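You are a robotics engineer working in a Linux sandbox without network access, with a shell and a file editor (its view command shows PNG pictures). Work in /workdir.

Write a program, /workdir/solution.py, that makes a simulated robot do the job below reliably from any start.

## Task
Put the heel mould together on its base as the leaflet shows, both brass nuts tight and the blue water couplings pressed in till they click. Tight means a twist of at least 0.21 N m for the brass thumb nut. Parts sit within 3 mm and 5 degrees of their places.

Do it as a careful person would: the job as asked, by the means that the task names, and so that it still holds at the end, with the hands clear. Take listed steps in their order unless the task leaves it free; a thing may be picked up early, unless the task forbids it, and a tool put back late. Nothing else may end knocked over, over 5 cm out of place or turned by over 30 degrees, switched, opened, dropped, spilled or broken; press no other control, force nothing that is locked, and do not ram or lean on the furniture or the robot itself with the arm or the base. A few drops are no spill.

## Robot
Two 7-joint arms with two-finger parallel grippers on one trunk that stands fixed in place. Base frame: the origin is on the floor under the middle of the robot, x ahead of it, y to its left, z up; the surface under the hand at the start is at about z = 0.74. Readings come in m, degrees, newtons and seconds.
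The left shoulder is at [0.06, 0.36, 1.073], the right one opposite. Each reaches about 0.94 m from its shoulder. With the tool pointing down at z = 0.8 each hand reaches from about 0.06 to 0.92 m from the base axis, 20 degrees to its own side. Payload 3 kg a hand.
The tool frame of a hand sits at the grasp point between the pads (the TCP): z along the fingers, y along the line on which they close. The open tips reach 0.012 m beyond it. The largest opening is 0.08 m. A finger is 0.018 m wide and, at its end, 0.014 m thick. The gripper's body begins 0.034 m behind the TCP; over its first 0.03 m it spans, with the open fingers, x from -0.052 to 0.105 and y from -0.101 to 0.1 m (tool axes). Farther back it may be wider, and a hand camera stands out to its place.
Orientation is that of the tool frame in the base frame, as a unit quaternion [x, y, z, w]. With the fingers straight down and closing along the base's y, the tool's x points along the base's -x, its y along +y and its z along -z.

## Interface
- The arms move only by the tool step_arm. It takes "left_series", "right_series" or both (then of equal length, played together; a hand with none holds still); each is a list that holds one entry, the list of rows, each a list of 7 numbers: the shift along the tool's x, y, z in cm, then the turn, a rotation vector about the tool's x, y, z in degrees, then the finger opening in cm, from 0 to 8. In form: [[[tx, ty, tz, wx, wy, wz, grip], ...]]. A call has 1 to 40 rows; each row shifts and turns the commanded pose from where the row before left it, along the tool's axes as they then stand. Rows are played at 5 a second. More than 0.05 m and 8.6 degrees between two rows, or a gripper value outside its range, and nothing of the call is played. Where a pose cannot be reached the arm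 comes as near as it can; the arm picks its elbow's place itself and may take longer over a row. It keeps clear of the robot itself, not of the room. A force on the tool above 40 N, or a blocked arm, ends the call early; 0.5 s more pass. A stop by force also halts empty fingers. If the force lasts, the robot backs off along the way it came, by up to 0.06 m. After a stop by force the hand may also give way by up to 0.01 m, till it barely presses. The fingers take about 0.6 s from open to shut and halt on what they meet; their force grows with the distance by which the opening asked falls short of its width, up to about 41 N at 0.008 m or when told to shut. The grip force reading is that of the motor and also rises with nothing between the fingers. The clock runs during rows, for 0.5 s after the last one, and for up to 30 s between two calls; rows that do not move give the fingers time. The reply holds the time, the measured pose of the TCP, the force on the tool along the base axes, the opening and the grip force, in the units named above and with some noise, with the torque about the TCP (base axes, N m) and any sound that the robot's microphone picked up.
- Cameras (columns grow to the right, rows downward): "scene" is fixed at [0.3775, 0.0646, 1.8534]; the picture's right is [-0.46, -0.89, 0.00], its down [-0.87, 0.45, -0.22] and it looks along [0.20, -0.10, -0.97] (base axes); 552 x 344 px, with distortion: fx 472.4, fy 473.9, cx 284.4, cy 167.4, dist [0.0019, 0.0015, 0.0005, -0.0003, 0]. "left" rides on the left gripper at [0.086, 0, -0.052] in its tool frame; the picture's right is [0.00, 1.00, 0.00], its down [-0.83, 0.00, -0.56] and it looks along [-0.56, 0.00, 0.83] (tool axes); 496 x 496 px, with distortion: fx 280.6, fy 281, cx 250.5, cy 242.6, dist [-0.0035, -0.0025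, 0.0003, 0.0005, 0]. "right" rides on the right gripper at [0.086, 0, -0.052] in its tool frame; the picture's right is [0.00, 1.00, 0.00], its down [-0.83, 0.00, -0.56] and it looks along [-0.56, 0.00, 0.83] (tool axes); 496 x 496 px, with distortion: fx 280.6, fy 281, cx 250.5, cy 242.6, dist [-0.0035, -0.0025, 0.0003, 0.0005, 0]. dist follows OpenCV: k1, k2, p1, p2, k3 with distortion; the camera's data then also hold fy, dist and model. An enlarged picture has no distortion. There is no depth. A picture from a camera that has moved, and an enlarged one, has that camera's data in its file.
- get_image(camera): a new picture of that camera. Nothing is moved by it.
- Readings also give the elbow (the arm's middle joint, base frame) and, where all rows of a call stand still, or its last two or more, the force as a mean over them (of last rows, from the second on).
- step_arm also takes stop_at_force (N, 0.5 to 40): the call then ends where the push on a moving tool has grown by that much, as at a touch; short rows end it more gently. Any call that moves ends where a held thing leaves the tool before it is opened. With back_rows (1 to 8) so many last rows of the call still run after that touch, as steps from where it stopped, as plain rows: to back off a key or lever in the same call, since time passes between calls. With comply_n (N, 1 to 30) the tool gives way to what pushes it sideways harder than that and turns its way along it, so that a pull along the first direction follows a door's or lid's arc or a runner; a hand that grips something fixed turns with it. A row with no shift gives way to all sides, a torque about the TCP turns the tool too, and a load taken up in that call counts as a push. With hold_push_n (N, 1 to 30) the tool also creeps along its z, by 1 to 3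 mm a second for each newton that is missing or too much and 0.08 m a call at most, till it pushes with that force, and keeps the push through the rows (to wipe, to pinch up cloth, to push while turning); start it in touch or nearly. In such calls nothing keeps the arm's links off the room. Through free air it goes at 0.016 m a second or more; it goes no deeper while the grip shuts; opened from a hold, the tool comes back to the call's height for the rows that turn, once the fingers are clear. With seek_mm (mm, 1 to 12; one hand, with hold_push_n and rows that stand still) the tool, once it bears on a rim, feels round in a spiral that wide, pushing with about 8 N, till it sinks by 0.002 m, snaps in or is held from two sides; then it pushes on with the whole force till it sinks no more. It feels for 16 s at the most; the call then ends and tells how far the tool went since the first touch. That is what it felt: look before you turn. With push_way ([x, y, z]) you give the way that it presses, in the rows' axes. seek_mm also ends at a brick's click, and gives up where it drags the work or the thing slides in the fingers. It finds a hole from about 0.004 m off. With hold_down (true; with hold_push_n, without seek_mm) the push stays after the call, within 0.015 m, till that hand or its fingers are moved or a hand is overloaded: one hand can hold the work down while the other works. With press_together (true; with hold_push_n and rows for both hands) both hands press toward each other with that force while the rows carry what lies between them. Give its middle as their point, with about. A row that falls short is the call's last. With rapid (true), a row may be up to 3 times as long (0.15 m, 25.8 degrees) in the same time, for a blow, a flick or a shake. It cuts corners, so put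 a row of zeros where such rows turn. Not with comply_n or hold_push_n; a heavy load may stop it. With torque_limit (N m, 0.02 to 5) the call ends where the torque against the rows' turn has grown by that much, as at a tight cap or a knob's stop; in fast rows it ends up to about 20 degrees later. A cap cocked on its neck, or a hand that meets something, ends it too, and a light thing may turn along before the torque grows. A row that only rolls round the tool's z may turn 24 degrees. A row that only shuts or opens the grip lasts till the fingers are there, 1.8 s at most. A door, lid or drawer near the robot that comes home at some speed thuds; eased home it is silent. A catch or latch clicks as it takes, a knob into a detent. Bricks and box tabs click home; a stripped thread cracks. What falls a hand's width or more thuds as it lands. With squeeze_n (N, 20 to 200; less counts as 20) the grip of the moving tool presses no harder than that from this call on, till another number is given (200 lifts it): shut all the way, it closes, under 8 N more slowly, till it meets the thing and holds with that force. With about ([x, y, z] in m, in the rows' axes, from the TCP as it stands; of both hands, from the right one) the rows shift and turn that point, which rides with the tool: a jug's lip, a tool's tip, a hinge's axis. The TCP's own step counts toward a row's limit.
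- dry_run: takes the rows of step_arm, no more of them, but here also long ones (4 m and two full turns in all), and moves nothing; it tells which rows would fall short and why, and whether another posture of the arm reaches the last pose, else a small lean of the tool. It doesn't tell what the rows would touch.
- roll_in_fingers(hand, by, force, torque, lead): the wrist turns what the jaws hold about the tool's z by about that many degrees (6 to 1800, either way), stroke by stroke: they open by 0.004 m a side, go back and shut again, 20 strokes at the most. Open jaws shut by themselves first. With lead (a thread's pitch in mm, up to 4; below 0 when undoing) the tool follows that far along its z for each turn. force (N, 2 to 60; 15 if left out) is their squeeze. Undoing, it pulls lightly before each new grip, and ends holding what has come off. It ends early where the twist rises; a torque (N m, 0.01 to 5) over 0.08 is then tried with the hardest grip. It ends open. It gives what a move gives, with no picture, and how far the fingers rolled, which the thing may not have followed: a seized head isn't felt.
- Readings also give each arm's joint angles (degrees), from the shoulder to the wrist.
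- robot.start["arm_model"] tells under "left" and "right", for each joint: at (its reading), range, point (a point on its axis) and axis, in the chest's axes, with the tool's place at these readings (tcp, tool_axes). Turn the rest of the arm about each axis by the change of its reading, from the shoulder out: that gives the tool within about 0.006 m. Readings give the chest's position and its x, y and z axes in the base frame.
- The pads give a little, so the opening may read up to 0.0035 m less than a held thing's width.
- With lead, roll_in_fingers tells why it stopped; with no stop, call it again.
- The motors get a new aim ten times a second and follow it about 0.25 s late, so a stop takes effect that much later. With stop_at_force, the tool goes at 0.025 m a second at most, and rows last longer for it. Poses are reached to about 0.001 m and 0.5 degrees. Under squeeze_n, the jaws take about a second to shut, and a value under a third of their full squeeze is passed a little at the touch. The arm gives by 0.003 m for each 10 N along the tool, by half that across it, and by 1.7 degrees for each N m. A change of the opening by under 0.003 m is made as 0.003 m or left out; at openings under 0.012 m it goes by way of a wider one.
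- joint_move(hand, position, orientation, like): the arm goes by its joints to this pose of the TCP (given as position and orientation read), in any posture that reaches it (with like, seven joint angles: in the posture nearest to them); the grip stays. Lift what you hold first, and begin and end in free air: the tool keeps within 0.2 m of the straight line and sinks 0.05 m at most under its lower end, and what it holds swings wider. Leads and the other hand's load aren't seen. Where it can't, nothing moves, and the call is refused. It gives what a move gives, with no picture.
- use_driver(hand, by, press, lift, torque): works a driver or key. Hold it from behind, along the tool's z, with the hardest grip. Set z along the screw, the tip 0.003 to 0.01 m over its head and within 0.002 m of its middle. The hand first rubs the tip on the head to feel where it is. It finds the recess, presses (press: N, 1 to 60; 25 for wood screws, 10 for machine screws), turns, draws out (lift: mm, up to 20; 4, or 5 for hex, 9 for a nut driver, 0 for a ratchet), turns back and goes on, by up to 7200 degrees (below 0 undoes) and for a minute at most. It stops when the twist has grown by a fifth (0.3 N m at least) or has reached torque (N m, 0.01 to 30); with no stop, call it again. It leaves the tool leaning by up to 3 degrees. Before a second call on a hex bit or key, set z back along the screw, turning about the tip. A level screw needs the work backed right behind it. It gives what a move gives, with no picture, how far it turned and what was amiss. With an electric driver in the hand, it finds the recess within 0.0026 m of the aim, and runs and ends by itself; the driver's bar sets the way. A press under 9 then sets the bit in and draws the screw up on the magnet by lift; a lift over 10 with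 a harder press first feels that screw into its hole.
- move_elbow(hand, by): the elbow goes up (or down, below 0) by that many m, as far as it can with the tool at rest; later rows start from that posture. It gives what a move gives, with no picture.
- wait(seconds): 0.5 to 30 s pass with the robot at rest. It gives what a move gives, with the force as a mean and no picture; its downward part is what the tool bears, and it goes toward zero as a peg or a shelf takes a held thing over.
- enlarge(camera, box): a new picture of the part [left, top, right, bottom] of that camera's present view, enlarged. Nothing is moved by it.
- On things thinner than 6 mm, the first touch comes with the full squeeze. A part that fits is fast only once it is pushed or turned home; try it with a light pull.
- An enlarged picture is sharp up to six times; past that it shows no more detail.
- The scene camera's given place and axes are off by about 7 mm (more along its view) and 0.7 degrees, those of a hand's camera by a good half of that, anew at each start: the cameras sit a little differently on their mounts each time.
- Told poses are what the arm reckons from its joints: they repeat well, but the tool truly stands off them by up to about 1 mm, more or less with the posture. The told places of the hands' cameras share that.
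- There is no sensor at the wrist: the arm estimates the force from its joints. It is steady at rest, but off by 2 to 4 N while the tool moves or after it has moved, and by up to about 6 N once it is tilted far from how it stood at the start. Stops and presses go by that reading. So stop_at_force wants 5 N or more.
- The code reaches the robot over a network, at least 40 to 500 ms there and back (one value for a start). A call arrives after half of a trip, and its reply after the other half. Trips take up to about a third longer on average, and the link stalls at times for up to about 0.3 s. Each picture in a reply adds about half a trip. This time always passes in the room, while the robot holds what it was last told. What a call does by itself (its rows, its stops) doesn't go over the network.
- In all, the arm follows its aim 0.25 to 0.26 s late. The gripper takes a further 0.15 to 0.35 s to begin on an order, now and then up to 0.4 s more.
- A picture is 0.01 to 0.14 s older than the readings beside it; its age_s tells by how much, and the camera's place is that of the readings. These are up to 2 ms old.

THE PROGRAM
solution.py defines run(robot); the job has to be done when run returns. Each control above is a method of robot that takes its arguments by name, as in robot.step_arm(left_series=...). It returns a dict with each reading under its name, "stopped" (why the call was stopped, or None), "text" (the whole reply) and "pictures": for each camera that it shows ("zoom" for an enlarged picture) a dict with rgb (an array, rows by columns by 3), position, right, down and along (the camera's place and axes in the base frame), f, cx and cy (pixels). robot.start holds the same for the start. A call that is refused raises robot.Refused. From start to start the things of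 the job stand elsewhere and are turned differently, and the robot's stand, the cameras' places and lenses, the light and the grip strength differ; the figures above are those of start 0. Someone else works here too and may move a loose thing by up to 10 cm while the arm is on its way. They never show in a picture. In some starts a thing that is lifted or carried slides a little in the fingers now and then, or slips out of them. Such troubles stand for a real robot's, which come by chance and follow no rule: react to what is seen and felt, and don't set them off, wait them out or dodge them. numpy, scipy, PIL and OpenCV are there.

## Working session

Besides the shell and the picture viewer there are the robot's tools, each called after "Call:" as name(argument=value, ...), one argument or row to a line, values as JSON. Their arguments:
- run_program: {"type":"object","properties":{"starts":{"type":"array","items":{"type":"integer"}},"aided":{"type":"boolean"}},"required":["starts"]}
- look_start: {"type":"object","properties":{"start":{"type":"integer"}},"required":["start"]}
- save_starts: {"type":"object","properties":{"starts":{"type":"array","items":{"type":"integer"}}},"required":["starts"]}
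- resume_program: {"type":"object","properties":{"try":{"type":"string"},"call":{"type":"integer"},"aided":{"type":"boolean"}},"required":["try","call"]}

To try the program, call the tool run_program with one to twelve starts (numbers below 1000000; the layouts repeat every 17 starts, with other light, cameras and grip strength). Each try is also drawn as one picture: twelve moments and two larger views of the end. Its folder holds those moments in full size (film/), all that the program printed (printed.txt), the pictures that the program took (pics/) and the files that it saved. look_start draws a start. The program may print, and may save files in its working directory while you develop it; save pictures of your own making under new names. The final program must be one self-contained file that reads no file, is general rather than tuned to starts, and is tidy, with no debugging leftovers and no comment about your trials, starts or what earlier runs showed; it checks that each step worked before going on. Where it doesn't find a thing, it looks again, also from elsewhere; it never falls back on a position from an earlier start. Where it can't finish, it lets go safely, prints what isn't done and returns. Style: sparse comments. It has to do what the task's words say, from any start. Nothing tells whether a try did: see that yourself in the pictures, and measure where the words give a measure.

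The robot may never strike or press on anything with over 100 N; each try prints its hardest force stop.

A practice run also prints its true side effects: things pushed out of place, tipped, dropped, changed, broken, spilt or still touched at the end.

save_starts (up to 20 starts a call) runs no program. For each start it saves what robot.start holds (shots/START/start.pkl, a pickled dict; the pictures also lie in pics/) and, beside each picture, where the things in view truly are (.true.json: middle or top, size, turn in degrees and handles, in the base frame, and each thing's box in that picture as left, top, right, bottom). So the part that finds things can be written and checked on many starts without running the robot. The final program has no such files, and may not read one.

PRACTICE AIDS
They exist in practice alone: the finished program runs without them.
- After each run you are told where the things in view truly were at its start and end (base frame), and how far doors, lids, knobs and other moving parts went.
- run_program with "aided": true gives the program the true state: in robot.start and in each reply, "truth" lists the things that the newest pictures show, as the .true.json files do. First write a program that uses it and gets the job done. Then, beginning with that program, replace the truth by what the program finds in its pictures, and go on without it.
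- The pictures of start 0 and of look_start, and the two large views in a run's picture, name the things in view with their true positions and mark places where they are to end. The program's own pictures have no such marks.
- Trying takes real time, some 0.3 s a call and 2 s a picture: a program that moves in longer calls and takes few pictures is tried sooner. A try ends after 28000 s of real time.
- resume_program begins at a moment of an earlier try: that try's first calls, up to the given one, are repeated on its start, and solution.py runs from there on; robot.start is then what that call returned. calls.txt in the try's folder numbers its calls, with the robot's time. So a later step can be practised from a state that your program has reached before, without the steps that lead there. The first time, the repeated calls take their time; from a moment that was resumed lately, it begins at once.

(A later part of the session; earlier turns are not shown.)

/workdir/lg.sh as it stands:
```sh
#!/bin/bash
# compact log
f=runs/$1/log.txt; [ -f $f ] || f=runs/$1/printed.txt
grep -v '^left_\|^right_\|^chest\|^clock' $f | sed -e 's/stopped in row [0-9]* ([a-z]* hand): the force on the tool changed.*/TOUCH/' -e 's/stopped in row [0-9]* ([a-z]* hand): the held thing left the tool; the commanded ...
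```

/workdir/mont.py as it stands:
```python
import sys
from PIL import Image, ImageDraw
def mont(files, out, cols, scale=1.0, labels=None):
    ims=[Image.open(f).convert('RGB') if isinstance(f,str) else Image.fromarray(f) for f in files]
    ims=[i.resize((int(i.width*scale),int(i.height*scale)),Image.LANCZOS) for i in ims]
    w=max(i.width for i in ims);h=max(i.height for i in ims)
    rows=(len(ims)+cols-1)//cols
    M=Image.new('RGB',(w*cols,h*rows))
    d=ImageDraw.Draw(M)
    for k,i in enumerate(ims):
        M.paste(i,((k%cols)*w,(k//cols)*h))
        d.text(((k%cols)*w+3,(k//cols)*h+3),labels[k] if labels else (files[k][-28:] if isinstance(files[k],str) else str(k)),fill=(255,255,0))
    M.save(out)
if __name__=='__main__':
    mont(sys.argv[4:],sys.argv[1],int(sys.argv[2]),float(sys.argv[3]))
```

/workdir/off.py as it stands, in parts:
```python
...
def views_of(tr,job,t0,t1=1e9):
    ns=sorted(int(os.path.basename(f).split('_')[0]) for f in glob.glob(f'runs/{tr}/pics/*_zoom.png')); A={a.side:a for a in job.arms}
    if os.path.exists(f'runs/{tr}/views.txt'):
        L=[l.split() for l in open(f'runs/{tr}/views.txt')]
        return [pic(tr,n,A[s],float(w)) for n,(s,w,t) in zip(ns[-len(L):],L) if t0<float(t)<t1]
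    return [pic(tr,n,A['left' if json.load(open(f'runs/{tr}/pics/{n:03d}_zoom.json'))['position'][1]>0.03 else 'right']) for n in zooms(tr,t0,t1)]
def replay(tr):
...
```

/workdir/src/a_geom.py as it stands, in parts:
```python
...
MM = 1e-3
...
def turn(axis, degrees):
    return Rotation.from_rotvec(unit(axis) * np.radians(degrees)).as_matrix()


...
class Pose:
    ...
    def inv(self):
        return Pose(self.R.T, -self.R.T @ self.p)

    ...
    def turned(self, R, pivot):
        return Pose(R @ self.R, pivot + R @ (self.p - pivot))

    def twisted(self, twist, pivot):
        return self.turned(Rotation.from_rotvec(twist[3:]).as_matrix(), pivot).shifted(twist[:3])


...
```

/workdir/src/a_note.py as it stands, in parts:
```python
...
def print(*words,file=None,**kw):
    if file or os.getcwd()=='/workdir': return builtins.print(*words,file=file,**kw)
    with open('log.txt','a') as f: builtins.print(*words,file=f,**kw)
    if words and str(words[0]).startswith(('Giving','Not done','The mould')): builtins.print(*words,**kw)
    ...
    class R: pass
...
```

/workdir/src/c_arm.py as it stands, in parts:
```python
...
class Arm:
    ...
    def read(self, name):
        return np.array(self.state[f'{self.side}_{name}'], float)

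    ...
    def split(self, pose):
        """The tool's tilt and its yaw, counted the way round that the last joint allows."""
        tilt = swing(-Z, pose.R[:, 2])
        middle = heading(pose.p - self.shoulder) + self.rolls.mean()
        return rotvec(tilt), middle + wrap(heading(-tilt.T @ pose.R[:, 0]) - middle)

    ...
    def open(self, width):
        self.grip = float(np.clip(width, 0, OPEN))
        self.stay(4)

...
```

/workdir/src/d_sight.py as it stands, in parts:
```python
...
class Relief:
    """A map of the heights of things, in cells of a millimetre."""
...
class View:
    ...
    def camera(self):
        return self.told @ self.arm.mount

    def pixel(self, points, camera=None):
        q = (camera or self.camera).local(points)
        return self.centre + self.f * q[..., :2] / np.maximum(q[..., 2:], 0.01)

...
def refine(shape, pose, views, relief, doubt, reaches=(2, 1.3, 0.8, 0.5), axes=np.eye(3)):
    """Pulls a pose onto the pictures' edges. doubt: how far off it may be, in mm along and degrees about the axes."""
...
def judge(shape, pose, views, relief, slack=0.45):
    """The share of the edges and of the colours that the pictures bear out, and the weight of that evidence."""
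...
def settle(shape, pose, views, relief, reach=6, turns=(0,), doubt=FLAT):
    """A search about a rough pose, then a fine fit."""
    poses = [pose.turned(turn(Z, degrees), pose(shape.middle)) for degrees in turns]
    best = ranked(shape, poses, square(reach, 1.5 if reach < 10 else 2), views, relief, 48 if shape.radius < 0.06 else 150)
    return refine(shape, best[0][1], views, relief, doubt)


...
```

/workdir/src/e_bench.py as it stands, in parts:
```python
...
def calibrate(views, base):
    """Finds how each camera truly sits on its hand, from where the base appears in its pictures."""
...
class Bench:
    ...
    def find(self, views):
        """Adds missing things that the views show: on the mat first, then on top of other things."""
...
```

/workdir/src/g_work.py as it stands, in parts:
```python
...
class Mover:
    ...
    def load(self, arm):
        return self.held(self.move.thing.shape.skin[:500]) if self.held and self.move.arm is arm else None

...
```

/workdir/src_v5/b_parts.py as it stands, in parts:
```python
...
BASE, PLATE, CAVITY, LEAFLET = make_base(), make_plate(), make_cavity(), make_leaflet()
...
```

```bash
cd /workdir; cat > k3.py <<'E'
exec(open('off.py').read())
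tr=sys.argv[1]
job,views,base=replay(tr)
base=calibrate(views,base)
later=views_of(tr,job,200,float(sys.argv[2]))
S=[]
for v in views+later:
    if v.find(base(BASE.points))[2].mean()>.3:
        p=settle(BASE,base,[v],Relief.BARE,4.5,(0,),(3,3,3,.5,.5,1)); p=refine(BASE,p,[v],Relief.BARE,(3,3,3,.5,.5,1),(1,.7,.5,.4))
        if judge(BASE,p,[v],Relief.BARE,.7).edges>.5:
            shown=BASE.points[v.find(p(BASE.points))[2]][::6]
            S.append((v,shown,v.pixel(p(shown)),np.linalg.norm(p(shown[0])-v.camera.p)/v.f/MM))
for side in ('left','right'):
  s=[q for q in S if q[0].arm.side==side]
  for free in (0,1):
    def res(x,each=False):
        out=[]
        for v,m,seen,k in s:
            cam=v.told@Pose().twisted(x[:6]*MM,np.zeros(3))
            px=(v.pixel(base(m)+x[6:9]*MM,cam)-v.centre)*(1+free*x[9]*MM)+v.centre
            out.append((px-seen)*k/np.sqrt(len(m)))
        return out if each else np.r_[np.concatenate(out).ravel(),x*.01]
    r=least_squares(res,np.zeros(10),loss='linear'); print(side,len(s),r.x.round(1),np.round([np.linalg.norm(o) for o in res(r.x,1)],1))
E
python3 k3.py 026_start76 700;  python3 k3.py 026_start71 1000
```

```text
calibrate 20 20 [-1.1 -2.3 -3.4 -5.  -1.2 11.6  0.3  0.5  0.1 -6.1  0.6 -9.5 -6.6  9.6  7.3 -0.3 -0.5 -0.4] 0.19
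left 17 [-0.8 -2.9 -3.2 -7.4 -2.3 11.2  0.4  0.4  0.3  0. ] [0.3 0.6 0.3 0.4 0.4 0.3 0.3 0.3 0.5 0.7 0.5 0.8 0.6 0.4 0.2 0.1 0.1]
left 17 [-0.8 -3.2 -3.9 -8.2 -2.5 11.1  0.5  0.5  0.1  3.4] [0.3 0.6 0.2 0.4 0.4 0.2 0.4 0.3 0.4 0.7 0.4 0.8 0.7 0.3 0.2 0.1 0.1]
right 25 [-5.8  0.9 -8.8 -4.7  7.5  5.4 -0.4 -0.6 -1.2  0. ] [1.1 0.6 1.  0.6 0.4 0.6 0.6 0.5 0.8 1.8 0.7 1.  1.5 1.2 0.7 1.8 1.  0.7 1.6 0.8 0.5 1.6 0.8 0.7 1.7]
right 25 [-5.3  1.  -7.  -4.6  5.6  5.3 -0.4 -0.5 -1.1 -9.5] [1.  0.5 1.3 0.7 0.5 0.6 0.5 0.4 0.8 1.8 0.7 1.1 1.7 0.9 0.9 1.7 1.  0.7 1.5 0.8 0.5 1.6 0.6 0.8 1.1]
calibrate 20 20 [ -3.    1.1 -12.9   2.1   5.   -6.3  -0.7  -0.2  -0.3   1.    3.7   0.8  -3.   -2.5  -0.8   0.7   0.2  -0.2] 0.09
left 28 [ -2.8   1.8 -13.1   3.8   4.6  -6.3  -0.5  -0.1  -0.2   0. ] [0.5 0.3 0.2 0.2 0.1 0.3 0.3 0.6 0.5 0.3 0.8 0.3 1.1 4.9 0.5 0.3 0.3 0.2 0.4 0.1 0.4 0.3 0.9 0.3 0.6 0.5 0.2 0.1]
left 28 [ -2.8   1.8 -13.1   3.8   4.6  -6.3  -0.5  -0.1  -0.2  -0.1] [0.5 0.3 0.2 0.2 0.1 0.3 0.3 0.6 0.5 0.3 0.8 0.3 1.1 4.9 0.5 0.3 0.3 0.3 0.4 0.1 0.4 0.3 0.9 0.3 0.6 0.5 0.2 0.1]
right 21 [ 0.9  4.2  0.8 -1.2 -2.6 -1.   0.7  0.2 -0.6  0. ] [0.2 0.3 0.3 0.3 0.2 0.4 0.2 0.3 0.6 0.7 0.3 2.5 0.1 0.2 0.2 0.3 0.3 0.2 0.3 0.1 0.2]
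right 21 [ 0.7  4.1  0.4 -1.2 -1.9 -0.9  0.6  0.2 -0.8  2.5] [0.2 0.3 0.3 0.3 0.2 0.4 0.3 0.3 0.6 0.6 0.3 2.5 0.1 0.2 0.2 0.3 0.3 0.2 0.3 0.2 0.2]
```

```bash
cd /workdir; python3 - <<'E'
import json,glob,numpy as np
for s in range(71,79):
    tr=f'026_start{s}'; fs=sorted(glob.glob(f'runs/{tr}/pics/*_zoom.json'),key=lambda f:int(f.split('/')[-1].split('_')[0])); L=[l.split()[0] for l in open(f'runs/{tr}/views.txt')]
    a=np.array([json.load(open(f))['age_s'] for f in fs])[-len(L):]; L=np.array(L)[-len(a):]
    print(s,[(k,a[L==k].min(),a[L==k].max()) for k in ('left','right')], json.load(open(f'runs/{tr}/pics/000_right.json')))
E
```

```text
71 [('left', np.float64(0.012), np.float64(0.045)), ('right', np.float64(0.014), np.float64(0.046))] {'position': [0.471, -0.278, 1.0853], 'right': [0.0001, 1.0, -0.0007], 'down': [0.827, 0.0003, 0.5622], 'along': [0.5622, -0.0006, -0.827], 'f': 280.6, 'cx': 250.5, 'cy': 242.6, 'fy': 281.0, 'dist': [-0.0035, -0.0025, 0.0003, 0.0005, 0], 'model': 'radial', 'age_s': 0.036}
72 [('left', np.float64(0.014), np.float64(0.046)), ('right', np.float64(0.016), np.float64(0.048))] {'position': [0.4354, -0.1633, 1.1783], 'right': [-0.0019, 1.0, -0.0], 'down': [0.826, 0.0016, 0.5636], 'along': [0.5636, 0.001, -0.826], 'f': 280.6, 'cx': 250.5, 'cy': 242.6, 'fy': 281.0, 'dist': [-0.0035, -0.0025, 0.0003, 0.0005, 0], 'model': 'radial', 'age_s': 0.015}
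73 [('left', np.float64(0.014), np.float64(0.044)), ('right', np.float64(0.013), np.float64(0.046))] {'position': [0.4706, -0.287, 1.0917], 'right': [-0.001, 1.0, 0.0007], 'down': [0.8276, 0.0004, 0.5613], 'along': [0.5613, 0.0011, -0.8276], 'f': 280.6, 'cx': 250.5, 'cy': 242.6, 'fy': 281.0, 'dist': [-0.0035, -0.0025, 0.0003, 0.0005, 0], 'model': 'radial', 'age_s': 0.025}
74 [('left', np.float64(0.021), np.float64(0.053)), ('right', np.float64(0.022), np.float64(0.054))] {'position': [0.5346, -0.2123, 1.1757], 'right': [-0.0004, 1.0, -0.0006], 'down': [0.8275, 0.0006, 0.5616], 'along': [0.5616, -0.0003, -0.8275], 'f': 280.6, 'cx': 250.5, 'cy': 242.6, 'fy': 281.0, 'dist': [-0.0035, -0.0025, 0.0003, 0.0005, 0], 'model': 'radial', 'age_s': 0.033}
75 [('left', np.float64(0.02), np.float64(0.053)), ('right', np.float64(0.023), np.float64(0.056))] {'position': [0.4983, -0.2632, 1.1325], 'right': [-0.0, 1.0, 0.0004], 'down': [0.8267, -0.0002, 0.5625], 'along': [0.5625, 0.0004, -0.8267], 'f': 280.6, 'cx': 250.5, 'cy': 242.6, 'fy': 281.0, 'dist': [-0.0035, -0.0025, 0.0003, 0.0005, 0], 'model': 'radial', 'age_s': 0.035}
76 [('left', np.float64(0.024), np.float64(0.057)), ('right', np.float64(0.021), np.float64(0.054))] {'position': [0.4845, -0.244, 1.1463], 'right': [-0.0059, 1.0, -0.0078], 'down': [0.8254, 0.0092, 0.5645], 'along': [0.5645, -0.0031, -0.8254], 'f': 280.6, 'cx': 250.5, 'cy': 242.6, 'fy': 281.0, 'dist': [-0.0035, -0.0025, 0.0003, 0.0005, 0], 'model': 'radial', 'age_s': 0.024}
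77 [('left', np.float64(0.103), np.float64(0.133)), ('right', np.float64(0.101), np.float64(0.134))] {'position': [0.4548, -0.209, 1.1696], 'right': [0.0013, 1.0, -0.0014], 'down': [0.8276, -0.0003, 0.5614], 'along': [0.5614, -0.0019, -0.8276], 'f': 280.6, 'cx': 250.5, 'cy': 242.6, 'fy': 281.0, 'dist': [-0.0035, -0.0025, 0.0003, 0.0005, 0], 'model': 'radial', 'age_s': 0.115}
78 [('left', np.float64(0.019), np.float64(0.052)), ('right', np.float64(0.024), np.float64(0.056))] {'position': [0.3997, -0.2169, 1.1013], 'right': [0.0003, 1.0, -0.0], 'down': [0.8281, -0.0002, 0.5606], 'along': [0.5606, -0.0002, -0.8281], 'f': 280.6, 'cx': 250.5, 'cy': 242.6, 'fy': 281.0, 'dist': [-0.0035, -0.0025, 0.0003, 0.0005, 0], 'model': 'radial', 'age_s': 0.04}
```

```bash
cd /workdir; cat >> k3.py <<'E'
A=[l.split() for l in open(f'runs/{tr}/arm.txt')]; st=pickle.load(open('shots/0/start.pkl','rb'))
def fk(side,q):
    m=st['arm_model'][side]; T=Pose(p=st['chest position']); ax=[]
    for p,a,d in zip(m['point'],m['axis'],np.subtract(q,m['at'])):
        ax.append((T(p),T.R@a)); T=T@Pose().turned(turn(a,d),np.array(p))
    return T@Pose(np.transpose(m['tool_axes']),m['tcp']),ax
for side in ('left','right'):
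    rows=np.array([w[1:] for w in A if w[0]==side],float); s=[]
    for q in S:
        v=q[0]
        if v.arm.side==side:
            tool=v.told@v.arm.lens.inv(); d=np.linalg.norm(rows[:,:3]-tool.p,axis=1)
            if d.min()<.004: s.append((*q,fk(side,rows[d.argmin(),9:16])[1]))
    for free in (0,1):
        def res(x,each=False):
            out=[]
            for v,m,seen,k,ax in s:
                cam=v.told@Pose().twisted(x[:6]*MM,np.zeros(3))
                for (p,a),d in zip(ax[::-1],x[9:][::-1]): cam=cam.turned(turn(a,np.degrees(d*MM*free)),p)
                out.append((v.pixel(base(m)+x[6:9]*MM,cam)-seen)*k/np.sqrt(len(m)))
            return out if each else np.r_[np.concatenate(out).ravel(),x*.05]
        r=least_squares(res,np.zeros(16),loss='soft_l1',f_scale=.2); print(side,len(s),r.x.round(1),np.round([np.linalg.norm(o) for o in res(r.x,1)],1))
E
python3 k3.py 026_start76 1500 | tail -4; grep -m3 right runs/026_start76/arm.txt
```

```text
left 17 [-0.8 -2.9 -3.2 -7.4 -2.3 11.2  0.4  0.4  0.3  0.   0.   0.   0.   0.   0.   0. ] [0.3 0.6 0.2 0.4 0.4 0.3 0.3 0.3 0.5 0.7 0.5 0.8 0.6 0.4 0.2 0.1 0.1]
left 17 [-1.4 -3.  -3.4 -7.5  0.3  6.6 -0.2  0.2 -0.   0.8  0.1  0.7  0.4 -1.8  0.3 -3.2] [0.2 0.4 0.1 0.2 0.2 0.3 0.3 0.4 0.3 0.6 0.2 0.5 0.5 0.3 0.2 0.3 0.3]
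right 32 [-5.9  1.5 -9.9 -4.6  7.9  7.  -0.5 -0.6  0.1  0.   0.   0.   0.   0.   0.   0. ] [0.8 0.6 1.1 0.7 0.4 0.6 0.5 0.4 0.9 1.9 0.5 1.  1.4 1.3 0.8 2.1 1.4 0.6 1.6 1.  0.4 1.5 0.8 0.7 1.9 0.6 0.8 1.3 1.1 4.1 1.1 0.8]
right 32 [ -4.5   1.3 -10.5  -7.1   2.3   0.   -1.8  -0.2   0.4  -1.3   1.3  -0.3  -0.4   8.7   2.3  -2.2] [0.3 0.3 0.5 0.5 0.3 0.4 0.3 0.3 0.4 2.1 0.3 0.5 0.7 0.4 0.3 0.4 0.6 0.3 0.5 0.5 0.3 0.4 0.7 0.4 0.6 0.4 0.6 0.5 0.5 2.4 1.8 0.4]
right 0.45 -0.5 1.12 0.546 3.094 -0.003 0.413 68.054 -118.672 -7.6 -25.8 -10.7 137.2 -5.1 68.3 4.6 -0.0061 -0.367 1.393
right 0.389 -0.145 0.997 -0.003 -2.897 0.006 0.379 62.677 -92.785 15.0 -14.6 15.1 143.8 11.7 63.2 22.8 0.0521 -0.3399 1.399
right 0.412 -0.354 0.997 -0.0 -2.893 -0.0 0.349 65.008 -118.314 1.8 -20.4 -0.9 149.7 -0.2 64.9 1.0 0.0269 -0.3621 1.3978
```

```bash
cd /workdir; W=170 ./lg.sh 026_start73 | awk '/clock 1116.6/{p=1} p' | grep -v "^CK\| host\| no \| dry" | head -32; echo;  W=170 ./lg.sh 026_start74 | awk '/clock 1156.8/{p=1} p' | grep -v "^CK\| host\| no \| dry" | head -30
```

```text
== sprue bush [0.563 -0.339 0.756] to sprue bush at +32 mm right 0.78 yaw 30 lean 0 z 33.2 > yaw 60 lean 0 z 108.9 clock 1116.6
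 s066 confirm 0.91 0.85 10.03 0.15 0.0
 lower [0.3 -0.1 -0.3] [-0.9 -0.5 2.5] None 
 shut 20.7 22.0 34.9
 HEARD heard: thud 1134.1
 STOP SLIP 0.0 [0.588 -0.26 0.881] heard: thud
Retrying: the sprue bush slipped out
 review rack 0.47 0.56 1.24
 review sprue bush 0.42 0.61 0.46
 review water coupling 0.42 0.33 -1.87
found sprue bush [0.5354 -0.2719 0.7565] 179 0.76 0.83 6.47 0.0 1
== sprue bush [0.856 0.133 0.757] to sprue bush at +32 mm left 3.02 yaw -15 lean -20 z 36.2 > yaw -77 lean -20 z 111.7 clock 1159.7
 s067 confirm 0.9 0.85 9.81 0.38 0.01
 lower [0.3 0.6 0.1] [1. 0. -1.] None 
 shut 20.9 21.98 34.9
 s068 in hand 0.83 [-0. -0.3 0.1] [0.2 0. -0.1]
 lower [-0.5 0.4 -0.8] [-0.1 -0.2 -0.7] None 
 lower [0.9 -0.3 12.9] [-0.2 -1.2 -0.6] TOUCH
 push -8.6 [-4.6 0.2 18.3] None 
 push -3.3 [-6.4 2. 23.5] None 
 push -1.0 [-6.8 2.3 23.9] None 
 push -1.4 [-6.9 2.4 24. ] None 
 s070 seated [0.82 0.76 0.73] [1.1 0. 0.6] 1.4 True
== sprue bush [0.535 -0.272 0.757] to [0.464 -0.008 0.758] right 8.53 yaw 60 lean -30 z 16.9 > yaw -30 lean 46 z 16.1 clock 1206.1
 s071 confirm 0.91 0.93 10.17 0.48 0.0
 identify 0.9 0.93 9.58
 lower [-0.3 -0.3 0.5] [-0.3 -0.2 1.3] None 
 shut 20.9 22.0 35.3
 STOP SLIP 0.0 [0.492 -0.136 0.841] 
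Retrying: the sprue bush slipped out
found sprue bush [0.422 -0.1033 0.7509] 90 0.64 0.81 5.28 0.0 1
== sprue bush [0.422 -0.103 0.751] to sprue bush at -32 mm right 4.65 yaw -24 lean 30 z 16.1 > yaw 60 lean -60 z 112.4 clock 1247.5

== sprue bush [0.8 0.24 0.763] to sprue bush at +32 mm left 0.54 yaw -105 lean 0 z 41.1 > yaw -64 lean -0 z 110.4 clock 1156.8
 s068 confirm 0.84 0.94 9.62 1.4 1.3
 lower [0.4 0.5 -0.4] [0.6 0.5 0.2] None 
 shut 20.8 22.0 43.7
 STOP SLIP 0.0 [0.801 0.239 0.798] 
Retrying: the sprue bush slipped out
found sprue bush [0.8054 0.1723 0.7563] 179 0.85 0.87 8.1 0.0 1
found sprue bush [0.8054 0.1723 0.7563] 179 0.85 0.86 8.0 0.0 1
== sprue bush [0.805 0.172 0.756] to [0.46 0.01 0.765] left 8.73 yaw 0 lean -15 z 15.5 > yaw 45 lean 47 z 17.5 clock 1185.8
 s069 confirm 0.93 0.92 10.15 0.49 0.01
 identify 0.92 0.91 9.53
 lower [0. 0.3 0.5] [-0.4 0.5 0.3] None 
 shut 20.6 22.0 43.8
 STOP SLIP 0.0 [0.805 0.173 0.889] 
Retrying: the sprue bush slipped out
found sprue bush [0.795 0.1643 0.7565] 179 0.85 0.86 8.0 0.0 1
== sprue bush [0.795 0.164 0.757] to [0.464 0.008 0.761] left 9.17 yaw -15 lean -20 z 15.6 > yaw 30 lean 50 z 16.4 clock 1218.2
 s070 confirm 0.93 0.87 9.84 0.33 0.01
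 identify 0.93 0.87 9.25
 lower [0.4 0.1 0.2] [0. 0.6 -0.7] None 
 shut 20.6 21.92 43.6
 lower [0.4 0.1 1.1] [0.7 1. -0.5] TOUCH
 s071 confirm 0.66 0.87 6.55 8.45 1.42
 identify 0.88 0.95 10.16
== sprue bush [0.456 0.007 0.751] to sprue bush at +32 mm left 4.66 yaw -148 lean 30 z 16.3 > yaw -60 lean -60 z 112.4 clock 1251.5
 s072 confirm 0.93 0.95 10.85 0.49 0.34
 identify 0.93 0.98 10.62
 lower [-0.5 -0. 0. ] [-0.2 0.4 -0.1] None 
 shut 20.6 21.92 43.7
 s073 in hand 0.88 [0.1 -0.4 0.1] [0. 0.1 -0. ]
```

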